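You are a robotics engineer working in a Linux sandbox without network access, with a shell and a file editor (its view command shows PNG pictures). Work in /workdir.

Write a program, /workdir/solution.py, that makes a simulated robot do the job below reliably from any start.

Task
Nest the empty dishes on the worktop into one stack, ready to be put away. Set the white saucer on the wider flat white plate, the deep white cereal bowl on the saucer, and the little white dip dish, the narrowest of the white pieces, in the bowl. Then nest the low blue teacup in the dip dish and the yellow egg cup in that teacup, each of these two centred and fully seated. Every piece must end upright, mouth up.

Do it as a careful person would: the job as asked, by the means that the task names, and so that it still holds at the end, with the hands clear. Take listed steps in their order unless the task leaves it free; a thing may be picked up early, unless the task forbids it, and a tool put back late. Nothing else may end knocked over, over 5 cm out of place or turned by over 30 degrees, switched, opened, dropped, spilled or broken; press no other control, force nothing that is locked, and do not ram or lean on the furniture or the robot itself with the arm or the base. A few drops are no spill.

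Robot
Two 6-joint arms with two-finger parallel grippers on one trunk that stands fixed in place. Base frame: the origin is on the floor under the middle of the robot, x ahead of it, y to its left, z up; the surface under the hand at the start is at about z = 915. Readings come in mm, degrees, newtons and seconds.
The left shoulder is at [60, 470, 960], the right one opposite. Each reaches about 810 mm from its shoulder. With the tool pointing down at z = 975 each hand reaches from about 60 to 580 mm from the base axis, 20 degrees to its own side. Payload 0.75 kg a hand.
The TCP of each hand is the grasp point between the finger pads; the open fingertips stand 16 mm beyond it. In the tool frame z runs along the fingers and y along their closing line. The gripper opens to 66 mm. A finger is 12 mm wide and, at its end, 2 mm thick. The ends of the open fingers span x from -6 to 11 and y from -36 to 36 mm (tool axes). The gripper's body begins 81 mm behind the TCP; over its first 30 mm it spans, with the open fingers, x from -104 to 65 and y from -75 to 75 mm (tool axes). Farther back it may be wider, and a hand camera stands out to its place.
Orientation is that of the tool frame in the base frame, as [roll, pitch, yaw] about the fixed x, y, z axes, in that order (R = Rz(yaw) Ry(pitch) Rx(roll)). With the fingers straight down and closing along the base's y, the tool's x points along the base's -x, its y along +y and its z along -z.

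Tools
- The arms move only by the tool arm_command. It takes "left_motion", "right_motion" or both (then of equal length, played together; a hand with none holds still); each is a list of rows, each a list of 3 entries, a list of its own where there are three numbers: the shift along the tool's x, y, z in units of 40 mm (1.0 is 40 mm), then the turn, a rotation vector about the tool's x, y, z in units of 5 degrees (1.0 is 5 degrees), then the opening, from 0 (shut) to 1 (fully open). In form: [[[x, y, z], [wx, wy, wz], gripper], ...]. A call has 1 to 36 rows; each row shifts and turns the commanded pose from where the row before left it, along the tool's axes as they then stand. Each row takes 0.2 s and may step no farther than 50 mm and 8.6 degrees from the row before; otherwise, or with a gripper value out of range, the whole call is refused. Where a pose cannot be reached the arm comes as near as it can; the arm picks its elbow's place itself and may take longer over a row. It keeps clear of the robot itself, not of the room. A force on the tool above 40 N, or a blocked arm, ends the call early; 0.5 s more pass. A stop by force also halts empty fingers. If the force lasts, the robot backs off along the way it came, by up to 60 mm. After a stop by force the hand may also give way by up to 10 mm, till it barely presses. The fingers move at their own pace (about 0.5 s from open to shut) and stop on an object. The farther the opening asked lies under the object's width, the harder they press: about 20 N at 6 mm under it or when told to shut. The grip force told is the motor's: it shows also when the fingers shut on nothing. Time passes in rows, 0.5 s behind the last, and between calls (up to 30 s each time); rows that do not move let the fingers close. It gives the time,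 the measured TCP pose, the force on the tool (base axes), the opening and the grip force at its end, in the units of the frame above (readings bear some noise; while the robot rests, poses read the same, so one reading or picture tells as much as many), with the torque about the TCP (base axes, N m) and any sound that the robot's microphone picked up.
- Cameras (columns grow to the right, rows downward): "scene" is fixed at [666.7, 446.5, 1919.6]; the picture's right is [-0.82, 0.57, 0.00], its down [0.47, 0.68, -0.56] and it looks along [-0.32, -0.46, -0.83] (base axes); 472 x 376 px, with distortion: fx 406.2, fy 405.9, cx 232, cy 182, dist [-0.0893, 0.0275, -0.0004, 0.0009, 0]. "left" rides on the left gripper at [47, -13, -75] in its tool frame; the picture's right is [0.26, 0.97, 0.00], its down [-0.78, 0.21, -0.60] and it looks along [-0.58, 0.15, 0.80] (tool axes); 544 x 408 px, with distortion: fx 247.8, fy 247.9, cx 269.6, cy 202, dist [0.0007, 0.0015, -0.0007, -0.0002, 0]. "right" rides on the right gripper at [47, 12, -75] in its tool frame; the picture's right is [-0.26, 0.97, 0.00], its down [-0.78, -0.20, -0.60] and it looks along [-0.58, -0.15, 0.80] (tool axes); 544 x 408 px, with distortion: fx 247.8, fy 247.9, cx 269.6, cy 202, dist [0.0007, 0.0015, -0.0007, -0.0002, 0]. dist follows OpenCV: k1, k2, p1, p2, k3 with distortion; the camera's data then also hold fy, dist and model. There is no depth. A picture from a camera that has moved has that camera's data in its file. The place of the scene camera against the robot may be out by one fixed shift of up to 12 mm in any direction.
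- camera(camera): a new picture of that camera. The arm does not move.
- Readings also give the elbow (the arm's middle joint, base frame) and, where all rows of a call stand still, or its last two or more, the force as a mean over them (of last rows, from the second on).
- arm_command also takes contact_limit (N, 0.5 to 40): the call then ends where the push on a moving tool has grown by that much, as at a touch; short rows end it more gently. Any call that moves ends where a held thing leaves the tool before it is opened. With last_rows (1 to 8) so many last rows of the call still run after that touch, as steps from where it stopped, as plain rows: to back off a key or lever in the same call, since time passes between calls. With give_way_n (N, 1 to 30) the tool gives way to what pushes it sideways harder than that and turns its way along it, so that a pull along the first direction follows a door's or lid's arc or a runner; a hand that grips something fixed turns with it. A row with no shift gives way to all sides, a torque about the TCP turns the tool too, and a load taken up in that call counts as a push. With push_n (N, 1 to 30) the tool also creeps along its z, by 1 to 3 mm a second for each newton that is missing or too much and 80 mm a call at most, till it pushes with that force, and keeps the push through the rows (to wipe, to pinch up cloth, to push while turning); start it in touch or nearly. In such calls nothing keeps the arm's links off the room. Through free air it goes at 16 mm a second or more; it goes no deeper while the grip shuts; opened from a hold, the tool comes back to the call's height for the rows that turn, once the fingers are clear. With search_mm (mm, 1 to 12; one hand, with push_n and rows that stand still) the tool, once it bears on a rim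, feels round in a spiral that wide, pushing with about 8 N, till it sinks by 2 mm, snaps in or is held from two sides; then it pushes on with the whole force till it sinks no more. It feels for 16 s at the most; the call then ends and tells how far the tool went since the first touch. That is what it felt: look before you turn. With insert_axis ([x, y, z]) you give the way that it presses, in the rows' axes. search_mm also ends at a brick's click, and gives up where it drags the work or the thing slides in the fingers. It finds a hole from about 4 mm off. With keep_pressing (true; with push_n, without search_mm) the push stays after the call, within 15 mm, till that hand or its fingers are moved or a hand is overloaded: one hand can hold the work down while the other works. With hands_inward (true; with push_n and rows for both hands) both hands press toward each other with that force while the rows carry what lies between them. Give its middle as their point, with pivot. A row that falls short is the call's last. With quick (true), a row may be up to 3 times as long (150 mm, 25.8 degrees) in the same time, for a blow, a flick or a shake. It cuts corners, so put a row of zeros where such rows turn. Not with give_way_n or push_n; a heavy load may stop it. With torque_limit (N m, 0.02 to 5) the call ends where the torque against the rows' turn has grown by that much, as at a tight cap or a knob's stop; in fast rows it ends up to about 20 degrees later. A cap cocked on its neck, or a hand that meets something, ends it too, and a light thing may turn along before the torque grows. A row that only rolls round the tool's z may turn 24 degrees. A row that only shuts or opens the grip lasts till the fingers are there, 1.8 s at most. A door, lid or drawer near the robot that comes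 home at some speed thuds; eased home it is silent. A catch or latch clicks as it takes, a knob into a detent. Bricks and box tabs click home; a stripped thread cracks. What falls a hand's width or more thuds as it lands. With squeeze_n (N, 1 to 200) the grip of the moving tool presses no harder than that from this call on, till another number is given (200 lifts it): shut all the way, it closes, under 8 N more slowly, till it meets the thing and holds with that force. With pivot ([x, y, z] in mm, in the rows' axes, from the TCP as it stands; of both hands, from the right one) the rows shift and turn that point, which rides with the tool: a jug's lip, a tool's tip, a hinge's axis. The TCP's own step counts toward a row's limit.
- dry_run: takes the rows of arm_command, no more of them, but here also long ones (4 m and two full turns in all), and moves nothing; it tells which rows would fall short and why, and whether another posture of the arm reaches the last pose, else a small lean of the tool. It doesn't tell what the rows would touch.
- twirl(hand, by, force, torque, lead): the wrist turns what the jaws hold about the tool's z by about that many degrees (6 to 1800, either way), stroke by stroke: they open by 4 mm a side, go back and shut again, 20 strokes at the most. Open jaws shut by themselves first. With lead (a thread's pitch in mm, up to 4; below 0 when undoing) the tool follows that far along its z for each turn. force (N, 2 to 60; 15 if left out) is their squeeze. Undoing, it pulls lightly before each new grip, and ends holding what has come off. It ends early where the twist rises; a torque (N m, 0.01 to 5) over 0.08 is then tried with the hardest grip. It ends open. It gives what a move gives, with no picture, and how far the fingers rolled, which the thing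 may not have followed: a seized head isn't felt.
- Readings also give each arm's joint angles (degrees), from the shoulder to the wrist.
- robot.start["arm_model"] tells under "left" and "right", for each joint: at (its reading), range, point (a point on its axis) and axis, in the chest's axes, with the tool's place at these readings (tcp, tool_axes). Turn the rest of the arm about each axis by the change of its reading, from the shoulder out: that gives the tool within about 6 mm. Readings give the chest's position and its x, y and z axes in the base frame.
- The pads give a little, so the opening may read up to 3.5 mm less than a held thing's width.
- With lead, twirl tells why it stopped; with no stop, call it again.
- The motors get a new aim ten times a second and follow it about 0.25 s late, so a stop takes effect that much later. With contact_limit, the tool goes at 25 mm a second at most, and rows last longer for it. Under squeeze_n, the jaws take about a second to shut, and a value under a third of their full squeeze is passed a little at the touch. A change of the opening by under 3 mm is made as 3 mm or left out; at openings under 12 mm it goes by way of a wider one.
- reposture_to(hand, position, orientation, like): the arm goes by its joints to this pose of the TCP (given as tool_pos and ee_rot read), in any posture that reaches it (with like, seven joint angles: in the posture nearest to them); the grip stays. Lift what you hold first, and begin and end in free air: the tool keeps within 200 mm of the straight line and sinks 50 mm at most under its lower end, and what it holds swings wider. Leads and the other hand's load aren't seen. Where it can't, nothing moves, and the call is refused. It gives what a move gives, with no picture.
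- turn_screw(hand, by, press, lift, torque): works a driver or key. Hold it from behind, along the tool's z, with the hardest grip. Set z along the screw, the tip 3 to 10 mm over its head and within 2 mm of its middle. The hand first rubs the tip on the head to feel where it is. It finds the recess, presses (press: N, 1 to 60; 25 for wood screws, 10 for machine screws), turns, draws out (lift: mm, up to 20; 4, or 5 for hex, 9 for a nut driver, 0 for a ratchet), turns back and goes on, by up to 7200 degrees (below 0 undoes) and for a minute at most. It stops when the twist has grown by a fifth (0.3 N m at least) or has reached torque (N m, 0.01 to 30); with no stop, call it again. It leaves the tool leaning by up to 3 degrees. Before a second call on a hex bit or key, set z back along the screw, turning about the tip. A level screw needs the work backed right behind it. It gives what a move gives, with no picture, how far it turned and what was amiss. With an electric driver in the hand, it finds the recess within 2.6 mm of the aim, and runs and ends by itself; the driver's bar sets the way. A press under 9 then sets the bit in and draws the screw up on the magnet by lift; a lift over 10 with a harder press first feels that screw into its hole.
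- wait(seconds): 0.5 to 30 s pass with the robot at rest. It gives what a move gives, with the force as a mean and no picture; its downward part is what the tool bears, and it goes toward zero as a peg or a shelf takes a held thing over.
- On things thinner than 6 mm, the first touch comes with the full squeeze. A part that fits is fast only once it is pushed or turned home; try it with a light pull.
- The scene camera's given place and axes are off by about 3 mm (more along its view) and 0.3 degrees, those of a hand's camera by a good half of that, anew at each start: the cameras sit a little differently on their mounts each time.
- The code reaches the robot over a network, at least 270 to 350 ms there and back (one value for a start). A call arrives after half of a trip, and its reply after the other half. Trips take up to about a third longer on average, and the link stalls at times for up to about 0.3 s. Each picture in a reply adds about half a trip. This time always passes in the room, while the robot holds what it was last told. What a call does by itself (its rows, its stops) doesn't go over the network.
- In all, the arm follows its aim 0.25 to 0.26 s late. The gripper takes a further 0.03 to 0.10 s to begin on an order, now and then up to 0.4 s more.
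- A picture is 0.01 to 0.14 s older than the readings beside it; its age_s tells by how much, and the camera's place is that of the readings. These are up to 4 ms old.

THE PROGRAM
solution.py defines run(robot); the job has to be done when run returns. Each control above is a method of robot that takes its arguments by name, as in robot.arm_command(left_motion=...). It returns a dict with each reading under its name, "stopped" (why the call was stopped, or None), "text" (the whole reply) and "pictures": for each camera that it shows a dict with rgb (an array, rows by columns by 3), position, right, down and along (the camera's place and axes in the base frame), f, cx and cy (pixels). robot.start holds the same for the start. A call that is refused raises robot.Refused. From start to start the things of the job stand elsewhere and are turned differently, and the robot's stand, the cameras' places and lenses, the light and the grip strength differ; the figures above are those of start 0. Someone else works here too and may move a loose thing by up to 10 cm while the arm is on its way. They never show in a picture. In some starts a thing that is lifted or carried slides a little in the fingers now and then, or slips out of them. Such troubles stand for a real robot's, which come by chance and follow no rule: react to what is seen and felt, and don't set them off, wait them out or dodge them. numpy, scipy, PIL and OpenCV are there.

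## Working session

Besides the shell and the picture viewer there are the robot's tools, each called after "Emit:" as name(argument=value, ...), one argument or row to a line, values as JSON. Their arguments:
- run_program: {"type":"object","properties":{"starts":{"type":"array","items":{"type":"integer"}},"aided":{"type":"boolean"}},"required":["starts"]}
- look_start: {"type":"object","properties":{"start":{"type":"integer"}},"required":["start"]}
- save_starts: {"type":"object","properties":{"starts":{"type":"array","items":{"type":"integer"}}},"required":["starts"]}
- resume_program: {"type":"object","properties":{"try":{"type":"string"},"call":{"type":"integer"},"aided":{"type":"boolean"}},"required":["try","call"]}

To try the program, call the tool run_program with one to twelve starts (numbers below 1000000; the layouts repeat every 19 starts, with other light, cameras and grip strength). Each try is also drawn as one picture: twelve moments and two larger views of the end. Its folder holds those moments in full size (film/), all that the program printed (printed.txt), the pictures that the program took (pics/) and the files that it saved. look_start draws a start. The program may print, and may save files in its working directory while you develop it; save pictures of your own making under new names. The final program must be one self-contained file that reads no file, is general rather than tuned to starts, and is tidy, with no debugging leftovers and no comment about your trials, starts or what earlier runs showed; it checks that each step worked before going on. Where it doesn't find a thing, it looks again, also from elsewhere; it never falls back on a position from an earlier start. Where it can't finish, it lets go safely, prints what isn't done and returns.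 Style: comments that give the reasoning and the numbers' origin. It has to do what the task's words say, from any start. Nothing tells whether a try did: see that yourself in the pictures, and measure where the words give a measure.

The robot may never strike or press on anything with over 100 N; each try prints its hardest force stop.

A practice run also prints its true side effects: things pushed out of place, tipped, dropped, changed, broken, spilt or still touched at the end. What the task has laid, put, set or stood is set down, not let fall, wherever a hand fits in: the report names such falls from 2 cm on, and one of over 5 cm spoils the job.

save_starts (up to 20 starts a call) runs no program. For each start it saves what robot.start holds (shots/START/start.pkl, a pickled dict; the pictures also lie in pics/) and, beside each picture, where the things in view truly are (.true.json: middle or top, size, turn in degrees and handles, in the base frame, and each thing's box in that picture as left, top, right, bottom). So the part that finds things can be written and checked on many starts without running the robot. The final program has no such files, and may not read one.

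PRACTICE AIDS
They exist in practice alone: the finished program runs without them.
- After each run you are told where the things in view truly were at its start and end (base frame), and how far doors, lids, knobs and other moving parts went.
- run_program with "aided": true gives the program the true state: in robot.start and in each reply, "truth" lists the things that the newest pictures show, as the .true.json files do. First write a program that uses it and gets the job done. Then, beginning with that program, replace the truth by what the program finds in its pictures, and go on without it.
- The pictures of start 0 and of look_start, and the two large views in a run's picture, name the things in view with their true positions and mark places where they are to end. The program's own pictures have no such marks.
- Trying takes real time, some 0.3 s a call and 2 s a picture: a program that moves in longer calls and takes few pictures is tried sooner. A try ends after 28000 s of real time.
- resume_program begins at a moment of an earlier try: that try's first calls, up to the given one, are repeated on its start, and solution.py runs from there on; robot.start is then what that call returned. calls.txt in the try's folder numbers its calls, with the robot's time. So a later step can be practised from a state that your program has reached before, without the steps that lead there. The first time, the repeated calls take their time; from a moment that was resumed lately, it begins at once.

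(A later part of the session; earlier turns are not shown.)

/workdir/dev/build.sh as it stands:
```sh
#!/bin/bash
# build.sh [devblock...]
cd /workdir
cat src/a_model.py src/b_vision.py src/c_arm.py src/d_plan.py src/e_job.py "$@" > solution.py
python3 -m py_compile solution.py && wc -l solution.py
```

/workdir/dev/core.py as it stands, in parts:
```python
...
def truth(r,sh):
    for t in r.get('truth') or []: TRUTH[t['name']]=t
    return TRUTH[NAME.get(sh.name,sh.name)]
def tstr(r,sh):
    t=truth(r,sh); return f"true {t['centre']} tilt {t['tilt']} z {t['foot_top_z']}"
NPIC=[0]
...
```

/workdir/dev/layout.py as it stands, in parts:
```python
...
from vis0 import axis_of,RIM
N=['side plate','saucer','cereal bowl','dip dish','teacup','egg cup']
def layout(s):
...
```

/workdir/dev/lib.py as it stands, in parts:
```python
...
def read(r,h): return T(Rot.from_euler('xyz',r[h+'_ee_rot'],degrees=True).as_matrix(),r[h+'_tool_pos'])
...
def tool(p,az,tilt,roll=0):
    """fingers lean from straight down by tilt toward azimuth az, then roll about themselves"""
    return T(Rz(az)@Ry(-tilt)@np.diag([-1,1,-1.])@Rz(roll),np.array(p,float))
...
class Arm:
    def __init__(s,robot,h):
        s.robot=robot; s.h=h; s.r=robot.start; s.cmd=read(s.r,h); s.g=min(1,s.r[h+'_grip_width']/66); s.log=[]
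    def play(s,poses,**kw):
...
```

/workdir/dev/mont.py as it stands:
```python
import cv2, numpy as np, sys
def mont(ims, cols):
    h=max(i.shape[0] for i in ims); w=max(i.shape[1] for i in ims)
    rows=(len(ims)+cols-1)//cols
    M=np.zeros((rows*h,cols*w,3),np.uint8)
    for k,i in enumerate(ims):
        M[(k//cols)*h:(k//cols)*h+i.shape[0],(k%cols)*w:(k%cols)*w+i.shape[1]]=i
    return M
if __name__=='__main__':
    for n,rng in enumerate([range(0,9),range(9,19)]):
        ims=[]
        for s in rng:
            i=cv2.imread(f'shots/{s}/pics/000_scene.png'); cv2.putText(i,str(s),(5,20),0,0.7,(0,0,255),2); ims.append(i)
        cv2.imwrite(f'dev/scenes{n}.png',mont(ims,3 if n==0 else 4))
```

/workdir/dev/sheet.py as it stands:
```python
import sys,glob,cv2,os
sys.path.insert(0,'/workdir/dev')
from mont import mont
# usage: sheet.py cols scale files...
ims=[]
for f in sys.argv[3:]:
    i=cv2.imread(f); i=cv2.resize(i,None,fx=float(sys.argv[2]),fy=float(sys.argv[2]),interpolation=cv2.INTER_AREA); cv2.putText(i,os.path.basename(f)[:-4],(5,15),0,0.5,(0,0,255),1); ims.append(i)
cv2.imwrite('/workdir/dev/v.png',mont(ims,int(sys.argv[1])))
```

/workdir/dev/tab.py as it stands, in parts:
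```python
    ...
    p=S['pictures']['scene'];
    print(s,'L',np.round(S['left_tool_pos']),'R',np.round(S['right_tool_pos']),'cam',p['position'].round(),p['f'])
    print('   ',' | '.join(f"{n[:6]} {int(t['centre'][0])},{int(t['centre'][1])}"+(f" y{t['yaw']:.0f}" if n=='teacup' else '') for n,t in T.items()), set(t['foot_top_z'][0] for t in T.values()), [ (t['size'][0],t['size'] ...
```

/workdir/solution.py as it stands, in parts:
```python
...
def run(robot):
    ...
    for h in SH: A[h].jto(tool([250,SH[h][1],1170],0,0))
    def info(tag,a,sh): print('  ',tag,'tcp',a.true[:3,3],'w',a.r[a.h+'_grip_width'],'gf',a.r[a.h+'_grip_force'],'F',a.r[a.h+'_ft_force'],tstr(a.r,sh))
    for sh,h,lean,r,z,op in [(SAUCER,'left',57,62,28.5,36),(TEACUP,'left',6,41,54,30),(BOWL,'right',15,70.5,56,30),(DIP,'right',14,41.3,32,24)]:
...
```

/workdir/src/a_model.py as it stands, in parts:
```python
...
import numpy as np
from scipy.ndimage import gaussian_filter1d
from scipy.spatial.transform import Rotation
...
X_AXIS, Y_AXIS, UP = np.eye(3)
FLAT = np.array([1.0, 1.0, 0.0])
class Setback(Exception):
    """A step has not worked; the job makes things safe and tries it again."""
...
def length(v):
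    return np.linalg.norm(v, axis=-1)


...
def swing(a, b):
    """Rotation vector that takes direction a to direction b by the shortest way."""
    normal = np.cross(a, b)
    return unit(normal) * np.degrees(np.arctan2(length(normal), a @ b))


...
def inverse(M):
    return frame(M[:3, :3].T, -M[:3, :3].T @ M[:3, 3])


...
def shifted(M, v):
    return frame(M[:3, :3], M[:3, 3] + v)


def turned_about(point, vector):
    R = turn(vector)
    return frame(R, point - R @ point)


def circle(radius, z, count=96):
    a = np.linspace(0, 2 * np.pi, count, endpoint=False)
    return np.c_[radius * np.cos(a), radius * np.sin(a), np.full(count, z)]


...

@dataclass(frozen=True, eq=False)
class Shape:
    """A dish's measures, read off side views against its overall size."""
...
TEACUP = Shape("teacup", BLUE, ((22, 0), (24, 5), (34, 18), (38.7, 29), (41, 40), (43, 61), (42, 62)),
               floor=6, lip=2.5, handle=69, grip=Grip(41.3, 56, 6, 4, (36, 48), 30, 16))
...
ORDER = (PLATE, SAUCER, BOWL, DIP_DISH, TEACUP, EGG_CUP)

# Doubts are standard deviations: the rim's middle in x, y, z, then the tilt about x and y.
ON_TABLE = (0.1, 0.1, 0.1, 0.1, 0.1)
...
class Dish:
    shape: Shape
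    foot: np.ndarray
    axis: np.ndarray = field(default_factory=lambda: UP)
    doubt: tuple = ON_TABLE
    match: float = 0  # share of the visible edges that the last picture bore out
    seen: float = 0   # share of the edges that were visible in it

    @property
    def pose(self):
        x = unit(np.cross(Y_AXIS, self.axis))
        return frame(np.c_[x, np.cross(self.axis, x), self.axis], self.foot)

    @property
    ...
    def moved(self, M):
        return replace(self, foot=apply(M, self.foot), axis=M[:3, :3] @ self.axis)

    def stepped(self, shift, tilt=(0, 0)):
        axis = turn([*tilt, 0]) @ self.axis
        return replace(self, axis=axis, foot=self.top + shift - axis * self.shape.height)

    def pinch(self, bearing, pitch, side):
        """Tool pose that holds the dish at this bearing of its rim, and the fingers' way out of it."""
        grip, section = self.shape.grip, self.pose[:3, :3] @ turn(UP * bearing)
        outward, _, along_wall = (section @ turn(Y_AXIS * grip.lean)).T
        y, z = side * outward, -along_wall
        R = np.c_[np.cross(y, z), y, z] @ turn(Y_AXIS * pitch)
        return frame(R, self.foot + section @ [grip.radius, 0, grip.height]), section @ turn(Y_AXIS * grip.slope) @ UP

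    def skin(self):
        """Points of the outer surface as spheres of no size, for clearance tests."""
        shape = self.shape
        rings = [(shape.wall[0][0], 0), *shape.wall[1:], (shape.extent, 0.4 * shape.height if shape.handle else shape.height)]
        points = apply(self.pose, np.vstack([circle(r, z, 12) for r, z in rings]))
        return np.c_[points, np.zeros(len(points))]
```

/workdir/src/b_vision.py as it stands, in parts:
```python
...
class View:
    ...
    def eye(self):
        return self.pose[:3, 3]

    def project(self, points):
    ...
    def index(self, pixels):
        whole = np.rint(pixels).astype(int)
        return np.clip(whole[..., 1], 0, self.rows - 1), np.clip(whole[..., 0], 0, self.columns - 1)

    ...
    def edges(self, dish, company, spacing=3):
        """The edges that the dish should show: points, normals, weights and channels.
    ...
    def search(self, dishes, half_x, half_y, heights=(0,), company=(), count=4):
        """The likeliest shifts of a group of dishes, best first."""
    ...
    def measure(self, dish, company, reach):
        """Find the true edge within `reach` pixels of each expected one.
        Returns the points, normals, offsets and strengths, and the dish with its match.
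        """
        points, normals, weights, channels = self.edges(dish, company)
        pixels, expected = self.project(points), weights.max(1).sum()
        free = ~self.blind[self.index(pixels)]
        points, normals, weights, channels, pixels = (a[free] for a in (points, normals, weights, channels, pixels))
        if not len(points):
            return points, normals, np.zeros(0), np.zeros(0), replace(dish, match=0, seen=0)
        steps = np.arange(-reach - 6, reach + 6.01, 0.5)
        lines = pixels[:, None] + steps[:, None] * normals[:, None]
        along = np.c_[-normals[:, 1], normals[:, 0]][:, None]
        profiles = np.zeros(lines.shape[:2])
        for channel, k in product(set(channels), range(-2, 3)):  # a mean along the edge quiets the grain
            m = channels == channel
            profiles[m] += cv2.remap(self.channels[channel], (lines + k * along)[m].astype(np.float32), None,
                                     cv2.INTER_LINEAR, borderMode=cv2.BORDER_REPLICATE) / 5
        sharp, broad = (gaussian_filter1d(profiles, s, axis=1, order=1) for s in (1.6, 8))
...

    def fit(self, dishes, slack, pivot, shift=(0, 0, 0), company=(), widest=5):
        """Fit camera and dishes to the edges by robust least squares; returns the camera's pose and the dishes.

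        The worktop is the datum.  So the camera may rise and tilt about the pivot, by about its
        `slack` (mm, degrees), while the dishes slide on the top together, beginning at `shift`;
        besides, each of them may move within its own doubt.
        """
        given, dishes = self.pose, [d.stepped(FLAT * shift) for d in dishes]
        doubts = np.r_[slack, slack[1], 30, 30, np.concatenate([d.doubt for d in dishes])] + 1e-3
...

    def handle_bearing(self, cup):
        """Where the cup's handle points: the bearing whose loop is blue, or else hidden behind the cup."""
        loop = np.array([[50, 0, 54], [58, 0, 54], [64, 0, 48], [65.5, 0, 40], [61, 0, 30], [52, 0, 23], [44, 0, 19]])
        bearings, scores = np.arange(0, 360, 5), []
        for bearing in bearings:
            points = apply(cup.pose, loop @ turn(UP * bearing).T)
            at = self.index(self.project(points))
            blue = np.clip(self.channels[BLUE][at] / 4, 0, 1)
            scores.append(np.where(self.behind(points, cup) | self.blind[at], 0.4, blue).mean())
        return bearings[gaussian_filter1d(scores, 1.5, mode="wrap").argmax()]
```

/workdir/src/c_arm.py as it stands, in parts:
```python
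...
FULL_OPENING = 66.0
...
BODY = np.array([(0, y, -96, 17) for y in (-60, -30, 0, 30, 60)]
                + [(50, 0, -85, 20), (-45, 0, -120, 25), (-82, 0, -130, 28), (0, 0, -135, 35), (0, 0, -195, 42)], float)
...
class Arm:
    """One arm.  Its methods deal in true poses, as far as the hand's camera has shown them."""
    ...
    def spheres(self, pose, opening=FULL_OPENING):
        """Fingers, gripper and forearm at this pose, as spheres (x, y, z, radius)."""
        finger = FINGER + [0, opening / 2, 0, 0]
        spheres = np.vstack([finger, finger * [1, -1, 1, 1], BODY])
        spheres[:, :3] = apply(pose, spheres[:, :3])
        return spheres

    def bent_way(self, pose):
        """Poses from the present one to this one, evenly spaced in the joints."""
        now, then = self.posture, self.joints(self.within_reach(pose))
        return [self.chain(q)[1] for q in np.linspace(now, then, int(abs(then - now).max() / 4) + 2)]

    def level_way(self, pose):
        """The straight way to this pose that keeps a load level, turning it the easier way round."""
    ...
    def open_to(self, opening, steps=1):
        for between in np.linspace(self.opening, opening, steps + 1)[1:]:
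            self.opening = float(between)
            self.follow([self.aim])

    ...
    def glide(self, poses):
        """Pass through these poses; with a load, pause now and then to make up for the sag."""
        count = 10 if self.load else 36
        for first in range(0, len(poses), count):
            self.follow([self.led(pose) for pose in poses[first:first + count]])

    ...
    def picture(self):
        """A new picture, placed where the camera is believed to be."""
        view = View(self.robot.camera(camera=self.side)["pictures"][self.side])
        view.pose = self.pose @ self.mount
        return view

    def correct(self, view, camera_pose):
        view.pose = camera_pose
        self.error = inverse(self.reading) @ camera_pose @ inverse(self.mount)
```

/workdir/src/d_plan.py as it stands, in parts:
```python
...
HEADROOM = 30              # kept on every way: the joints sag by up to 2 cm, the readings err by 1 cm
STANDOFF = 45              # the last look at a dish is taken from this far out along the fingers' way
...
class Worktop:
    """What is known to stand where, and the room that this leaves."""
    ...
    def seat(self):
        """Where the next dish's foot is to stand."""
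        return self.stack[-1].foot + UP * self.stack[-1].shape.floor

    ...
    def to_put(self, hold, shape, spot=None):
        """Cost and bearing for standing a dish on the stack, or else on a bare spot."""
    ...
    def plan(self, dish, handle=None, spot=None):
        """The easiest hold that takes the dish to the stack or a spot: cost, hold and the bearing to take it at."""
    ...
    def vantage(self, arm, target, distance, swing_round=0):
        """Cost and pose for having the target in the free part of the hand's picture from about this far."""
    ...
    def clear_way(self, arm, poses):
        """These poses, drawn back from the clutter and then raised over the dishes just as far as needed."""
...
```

```bash
cd /workdir; python3 - <<'E'
p='src/a_model.py'; s=open(p).read()
old=s[s.index("# Doubts are"):s.index("@dataclass(frozen=True, eq=False)\nclass Dish")]
new='''# A doubt is the covariance of the rim's middle in x, y, z and the tilt about x and y.
ON_TABLE = np.diag([0.1, 0.1, 0.1, 0.1, 0.1]) ** 2
IN_STACK = np.diag([0.7, 0.7, 0.7, 0.5, 0.5]) ** 2
JUST_PUT = np.diag([5.0, 5, 3, 5, 5]) ** 2


'''
s=s.replace(old,new)
s=s.replace("    doubt: tuple = ON_TABLE\n","    doubt: np.ndarray = field(default_factory=lambda: ON_TABLE)\n")
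s=s.replace('''    def skin(self):''','''    def gripped(self, tool):
        """The dish with the doubt of one that is pinched: it slides and swivels about the fingertips."""
        slides, swivels = tool[:3, :3] * [3, 1.5, 3], tool[:3, :3] * [5, 5, 2]
        moves = np.block([[slides, np.cross(np.radians(swivels.T), self.top - tool[:3, 3]).T],
                          [np.zeros((2, 3)), swivels[:2]]])
        return replace(self, doubt=moves @ moves.T + ON_TABLE)

    def skin(self):''')
s=s.replace("from scipy.ndimage","from scipy.linalg import block_diag\nfrom scipy.ndimage")
open(p,'w').write(s)

p='src/b_vision.py'; s=open(p).read()
old=s[s.index("    def fit("):s.index("    def handle_bearing(")]
new='''    def fit(self, dishes, slack, pivot, shift=(0, 0, 0), held=(), widest=5):
        """Fit camera and dishes to the edges by robust least squares; returns the camera's pose and the dishes.

        The worktop is the datum.  So the camera, and what is held with it, may rise and tilt about
        the pivot by about its `slack` (mm, degrees), while the standing dishes slide on the top
        together, beginning at `shift`.  Besides, each dish may move within its own doubt.
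        """
        given, standing = self.pose, len(dishes)
        dishes = [d.stepped(FLAT * shift) for d in dishes] + list(held)
        prior = np.linalg.inv(block_diag(np.diag([*slack, slack[1], 30.0, 30.0]) ** 2, *(d.doubt for d in dishes)))
        x = np.zeros(len(prior))
        x[0] = -shift[2]

        def state():
            ride = shifted(turned_about(pivot, [*x[1:3], 0]), UP * x[0])
            self.pose = ride @ given
            own = [d.stepped(step[:3], step[3:]) for d, step in zip(dishes, x[5:].reshape(-1, 5))]
            return [d.stepped([*x[3:5], 0]) for d in own[:standing]] + [d.moved(ride) for d in own[standing:]]

        for reach in (*np.geomspace(widest, 2, int(widest / 2) + 3), 2, 2):
            now, rows, rated = state(), [], []
            for i, dish in enumerate(now):
                points, normals, offsets, strength, dish = self.measure(dish, now, reach)
                pixels = self.project(points)
                by_shift = np.stack([((self.project(points + 0.1 * e) - pixels) * normals).sum(1) / 0.1
                                     for e in np.eye(3)], 1)
                by_tilt = [np.radians(np.cross(points - about, by_shift))[:, :2] for about in (pivot, dish.top)]
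                J = np.zeros((len(points), len(x)))
                J[:, :5] = np.c_[-by_shift[:, 2], -by_tilt[0], by_shift[:, :2]] * (i < standing)
                J[:, 5 + 5 * i:10 + 5 * i] = np.c_[by_shift, by_tilt[1]]
                rows.append((J, offsets, strength))
                rated.append(dish)
            J, offsets, strength = (np.concatenate(r) for r in zip(*rows))
            step = np.zeros(len(x))
            for _ in range(4):
                # Neighbouring points err together, so each counts as less sure than it is.
                w = strength / (1 + ((offsets - J @ step) / (0.3 * reach)) ** 2) / (0.8 * reach) ** 2
                step = np.linalg.solve(J.T @ (J * w[:, None]) + prior, J.T @ (w * offsets) - prior @ x)
            x += step
        final, found = state(), self.pose
        self.pose = given
        return found, [replace(d, match=r.match, seen=r.seen) for d, r in zip(final, rated)]

'''
s=s.replace(old,new)
s=s.replace("steps = np.arange(-reach - 6, reach + 6.01, 0.5)","steps = np.arange(-int(2 * reach) - 12, int(2 * reach) + 13) / 2")
open(p,'w').write(s)
E
cat > src/e_job.py <<'E'
# ---------------------------------------------------------------- the job

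def rating(dishes):
    """How well a picture bears out a group of dishes; each counts by how much of it is in sight."""
    return sum(d.match * d.seen for d in dishes) / max(sum(d.seen for d in dishes), 0.3)


class Job:
    def __init__(self, robot):
        self.robot = robot
        self.arms = [Arm(robot, side) for side in ("left", "right")]
        self.top = Worktop(self.arms)

    def travel(self, arm, goal):
        way = arm.level_way(goal) if arm.load else arm.bent_way(goal)
        arm.glide([*self.top.clear_way(arm, way), goal])

    def park(self, arm):
        self.travel(arm, arm.rest)

    def locate(self, arm, dishes, half):
        view = arm.picture()
        fits = [view.fit(dishes, (6, 2.5), arm.pose[:3, 3], shift)
                for shift in view.search(dishes, half, half, (-8, 0, 8), count=3)]
        camera, found = max(fits, key=lambda fit: rating(fit[1]))
        arm.correct(view, camera)
        self.note(view, found)
        if rating(found) < 0.4:
            raise Setback("not seen")
        return view, found

    def note(self, view, found):
        pass

    def examine(self, arm, dishes, distance, half):
        self.travel(arm, self.top.vantage(arm, dishes[-1].top, distance)[1])
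        return self.locate(arm, dishes, half)

    def pick(self, hold, dish, bearing):
        arm, grip = hold.arm, dish.shape.grip
        pose, way_out = dish.pinch(bearing, hold.pitch, hold.side)
        self.travel(arm, shifted(pose, way_out * STANDOFF))
        arm.reach(shifted(pose, way_out * STANDOFF), within=4, tries=2)
        dish = self.locate(arm, [dish], 20)[1][0]
        pose, way_out = dish.pinch(bearing, hold.pitch, hold.side)
        arm.opening = grip.approach
        arm.reach(shifted(pose, way_out * 32), within=1.5)
        arm.reach(shifted(pose, way_out * 8), within=2, tries=1)
        self.mark("near", arm.reach(pose))
        arm.open_to(0)
        self.mark("shut")
        arm.load = dish.moved(inverse(arm.pose))
        del self.top.loose[dish.shape]
        arm.reach(shifted(pose, UP * 28), within=4, tries=2, step=5)
        self.check_load(arm)

    def mark(self, *what):
        pass

    def check_load(self, arm):
        view, pose = arm.picture(), arm.pose
        fits = []
        for sag in (-12, -6, 0, 6, 12):
            guess = arm.load.moved(pose @ turned_about(np.zeros(3), X_AXIS * sag)).gripped(pose)
            fits.append(view.fit([], (0.1, 0.1), pose[:3, 3], held=[guess], widest=10)[1])
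        found = max(fits, key=rating)
        self.note(view, found)
        arm.load = found[0].moved(inverse(pose))

    def sight(self, arm, half):
        view, pose = arm.picture(), arm.pose
        load = arm.load.moved(pose).gripped(pose)
        fits = [view.fit(self.top.stack, (4, 1.5), pose[:3, 3], shift, held=[load], widest=7)
                for shift in view.search(self.top.stack, half, half, company=[load], count=3)]
        camera, found = max(fits, key=lambda fit: rating(fit[1]))
        arm.correct(view, camera)
        self.note(view, found)
        arm.load = found[-1].moved(inverse(arm.pose))
        shift = found[0].foot - self.top.stack[0].foot
        self.top.stack = [d.stepped(shift) for d in self.top.stack]

    def poised(self, arm, seat, height):
        """The tool pose that has the load level, as far as the worktop leaves room, this high over a seat."""
        load = arm.load.moved(arm.pose)
        for share in np.linspace(1, 0, 6):
            level = turned_about(load.foot, swing(load.axis, UP) * share)
            move = shifted(level, seat - load.foot)
            if self.top.height(arm.spheres(move @ arm.pose)[-len(BODY):]) > 12:
                break
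        if height > 0:
            height += seat[2] - load.moved(move).lowest
        return shifted(move, UP * height) @ arm.pose

    def put(self, hold):
        arm, shape, top = hold.arm, hold.arm.load.shape, self.top
        bearing = top.to_put(hold, shape)[1]
        pose, way_out = Dish(shape, top.seat).pinch(bearing, hold.pitch, hold.side)
        hover = max(d.top[2] for d in top.stack) - top.seat[2]
        self.travel(arm, shifted(pose, UP * (hover + HEADROOM + 5)))
        arm.reach(self.poised(arm, top.seat, hover + 25), within=4, tries=2)
        self.sight(arm, 25)
        for height in sorted({hover + 8, min(hover, 30) + 4, 5}, reverse=True):
            self.mark("to", height, arm.reach(self.poised(arm, top.seat, height), within=1.5))
            self.sight(arm, 4)
        self.mark("seat", arm.reach(self.poised(arm, top.seat, -1), tries=3, step=3))
        self.sight(arm, 4)
        load, arm.load = arm.load.moved(arm.pose), None
        arm.open_to(shape.grip.release, 3)
        self.mark("open")
        arm.reach(shifted(arm.pose, way_out * STANDOFF), within=5, tries=2, step=5)
        arm.open_to(FULL_OPENING)
        top.stack.append(replace(load, doubt=JUST_PUT))
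        found = self.examine(arm, top.stack, 220, 20)[1]
        top.stack = [found[0], *(replace(d, doubt=IN_STACK) for d in found[1:])]


E
cat > dev/block_exp1.py <<'E'
import pickle,sys,time
NAME={'plate':'side plate','bowl':'cereal bowl'}
np.set_printoptions(precision=1,suppress=True,linewidth=200)
def axis_of(t):
    c=np.array(t['centre'][:2]+[t['foot_top_z'][0]],float)
    if t['name']=='teacup':
        a=np.radians(t['yaw']); c[:2]-=13*np.array([np.cos(a),np.sin(a)])
    return c
class Spy:
    def __init__(s,robot): s.r=robot; s.start=robot.start; s.truth={}; s.n=0; s.log=[]; s.last=robot.start; s.take(robot.start)
    def take(s,rep):
        for t in rep.get('truth',[]) or []: s.truth[t['name']]=t
    def __getattr__(s,name):
        def call(**k):
            rep=getattr(s.r,name)(**k); s.n+=1; s.take(rep)
            if 'left_tool_pos' in rep: s.last=rep
            if rep.get('stopped'): print('   STOP',s.n,rep['stopped'][:150])
            return rep
        return call
    def t(s,sh): return s.truth.get(NAME.get(sh.name,sh.name))
    def ts(s,sh):
        t=s.t(sh); return f"{axis_of(t)} t{t['tilt']} z{t['foot_top_z'][1]:.0f}" if t else '?'
def pack(d): return dict(name=d.shape.name,foot=d.foot,axis=d.axis,doubt=d.doubt,match=d.match,seen=d.seen)
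def note(self,view,found):
    R=self.robot; im=view.picture['rgb'][:,:,::-1].copy()
    for d in found:
        pts=view.edges(d,found,6)[0]
        for u in view.project(pts): cv2.circle(im,tuple(np.rint(u).astype(int).tolist()),1,(0,0,255) if d is found[-1] else (0,160,0),-1)
    cv2.imwrite(f'fit{R.n:03d}_{found[-1].shape.name[:3]}.png',im)
    a=[a for a in self.arms if length(a.pose[:3,3]-view.eye)<120]
    R.log.append(dict(n=R.n,pic=view.picture,pose=view.pose,found=[pack(d) for d in found],truth=dict(R.truth),side=a[0].side if a else None,tool=a[0].pose if a else None,held=bool(a and a[0].load)))
    d=found[-1]; s=f"  {R.n} {d.shape.name[:3]} "+' '.join(f'{x.match:.2f}/{x.seen:.2f}' for x in found)+f" est {d.foot} t{d.tilt:.1f} true {R.ts(d.shape)}"
    if len(found)>1 and R.t(d.shape): s+=f" rel est {((d.foot+d.top)/2-found[-2].foot)[:2]} true {(axis_of(R.t(d.shape))-axis_of(R.t(found[-2].shape)))[:2]}"
    print(s)
Job.note=note
def mark(self,*what):
    R=self.robot; a=self.cur
    print('  ',R.n,*what,'w',R.last[a.side+'_grip_width'],'F',R.last[a.side+'_ft_force'],'true',R.ts(self.shape))
Job.mark=mark
def run(robot):
    R=Spy(robot); J=Job(R); top=J.top
    try:
        ds=[Dish(sh,axis_of(R.t(sh))) for sh in ORDER]
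        top.stack=[ds[0]]; top.loose={d.shape:d for d in ds[1:]}; top.places=list(ds)
        for a in J.arms: J.park(a)
        for sh in ORDER[1:]:
            J.shape=sh; d=top.loose[sh]; handle=R.t(sh)['yaw'] if sh is TEACUP else None
            c,h,b=top.plan(d,handle)
            if h is None: print('no plan',sh.name); break
            print(sh.name,h.arm.side,h.pitch,h.side,b); a=J.cur=h.arm
            for o in J.arms:
                if o is not a and length(o.pose[:3,3]-o.rest[:3,3])>40: J.park(o)
            top.stack=J.examine(a,top.stack,240,40)[1]
            d=top.loose[sh]=J.examine(a,[d],220,40)[1][0]
            J.pick(h,d,b); J.put(h)
        for a in J.arms: J.park(a)
    finally:
        pickle.dump(R.log,open('log.pkl','wb'))
E
dev/build.sh dev/block_exp1.py
```

```text
992 solution.py
```

Emit:
run_program(
  starts=[18],
  aided=true,
)

```text
start 18: the program crashed; ended at 18 s after 8 calls; force stops 0; side effects: none; picture: runs/007_start18/film.png
truly, at the start (base frame, mm): saucer middle [287.0, 715.0, 925.0], turned 153.0 degrees; side plate middle [373.0, 362.0, 925.0], turned -107.0 degrees; cereal bowl middle [306.0, 68.0, 949.0], turned -52.0 degrees; dip dish middle [531.0, 85.0, 930.0], turned 100.0 degrees; teacup middle [521.0, 648.0, 946.0], turned 36.0 degrees; egg cup middle [634.0, 278.0, 946.0], turned 130.0 degrees; ice cube tray middle [540.0, -520.0, 931.0], turned -88.0 degrees; blue dish cloth middle [566.0, -286.0, 919.0], its own corners [[584.0, -289.0, 917.0], [485.0, -355.0, 919.0], [631.0, -343.0, 916.0], [623.0, -198.0, 918.0]], 73% lying open; teaspoon middle [655.0, -530.0, 922.0], turned -80.0 degrees
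truly, at the end (base frame, mm): saucer middle [334.0, 769.0, 925.0], turned 151.0 degrees; side plate middle [373.0, 362.0, 925.0], turned -107.0 degrees; cereal bowl middle [306.0, 68.0, 949.0], turned -52.0 degrees; dip dish middle [531.0, 85.0, 930.0], turned 100.0 degrees; teacup middle [521.0, 648.0, 946.0], turned 36.0 degrees; egg cup middle [634.0, 278.0, 946.0], turned 130.0 degrees; ice cube tray middle [540.0, -520.0, 931.0], turned -88.0 degrees; top drawer middle [521.0, 920.0, 790.0], slid to 0.0 (shut 0.0, open 575.0); blue dish cloth middle [566.0, -286.0, 919.0], its own corners [[584.0, -289.0, 917.0], [485.0, -355.0, 919.0], [631.0, -343.0, 916.0], [623.0, -198.0, 918.0]], 73% lying open
truly, parts that move: top drawer slides from 0 (shut) to 575 (open) mm: 0 at the start, 0 to 0 on the way, 0 at the end
saucer left 0 -1 270
  4 pla 0.91/0.80 est [374.9 362.1 915. ] t0.0 true [373. 362. 915.] t0 z935
  6 sau 0.86/0.91 est [284.2 719.1 915. ] t0.0 true [287. 715. 915.] t0 z935
  8 sau 0.29/0.92 est [303.7 713.  915. ] t0.0 true [334. 769. 915.] t0 z935
Traceback (most recent call last):
  File "solution.py", line 989, in run
    J.pick(h,d,b); J.put(h)
    ~~~~~~^^^^^^^
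  File "solution.py", line 862, in pick
    dish = self.locate(arm, [dish], 20)[1][0]
           ~~~~~~~~~~~^^^^^^^^^^^^^^^^^
  File "solution.py", line 847, in locate
    raise Setback("not seen")
<run_path>.Setback: not seen
```

```bash
cd /workdir; cat runs/007_start18/calls.txt | cut -c1-200; python3 dev/sheet.py 3 1 runs/007_start18/fit*.png
```

```text
1 1.9 s arm_command
2 3.9 s arm_command
3 6.7 s arm_command
4 7.0 s camera
5 12.2 s arm_command
6 12.4 s camera
7 17.2 s arm_command
8 17.6 s camera
```

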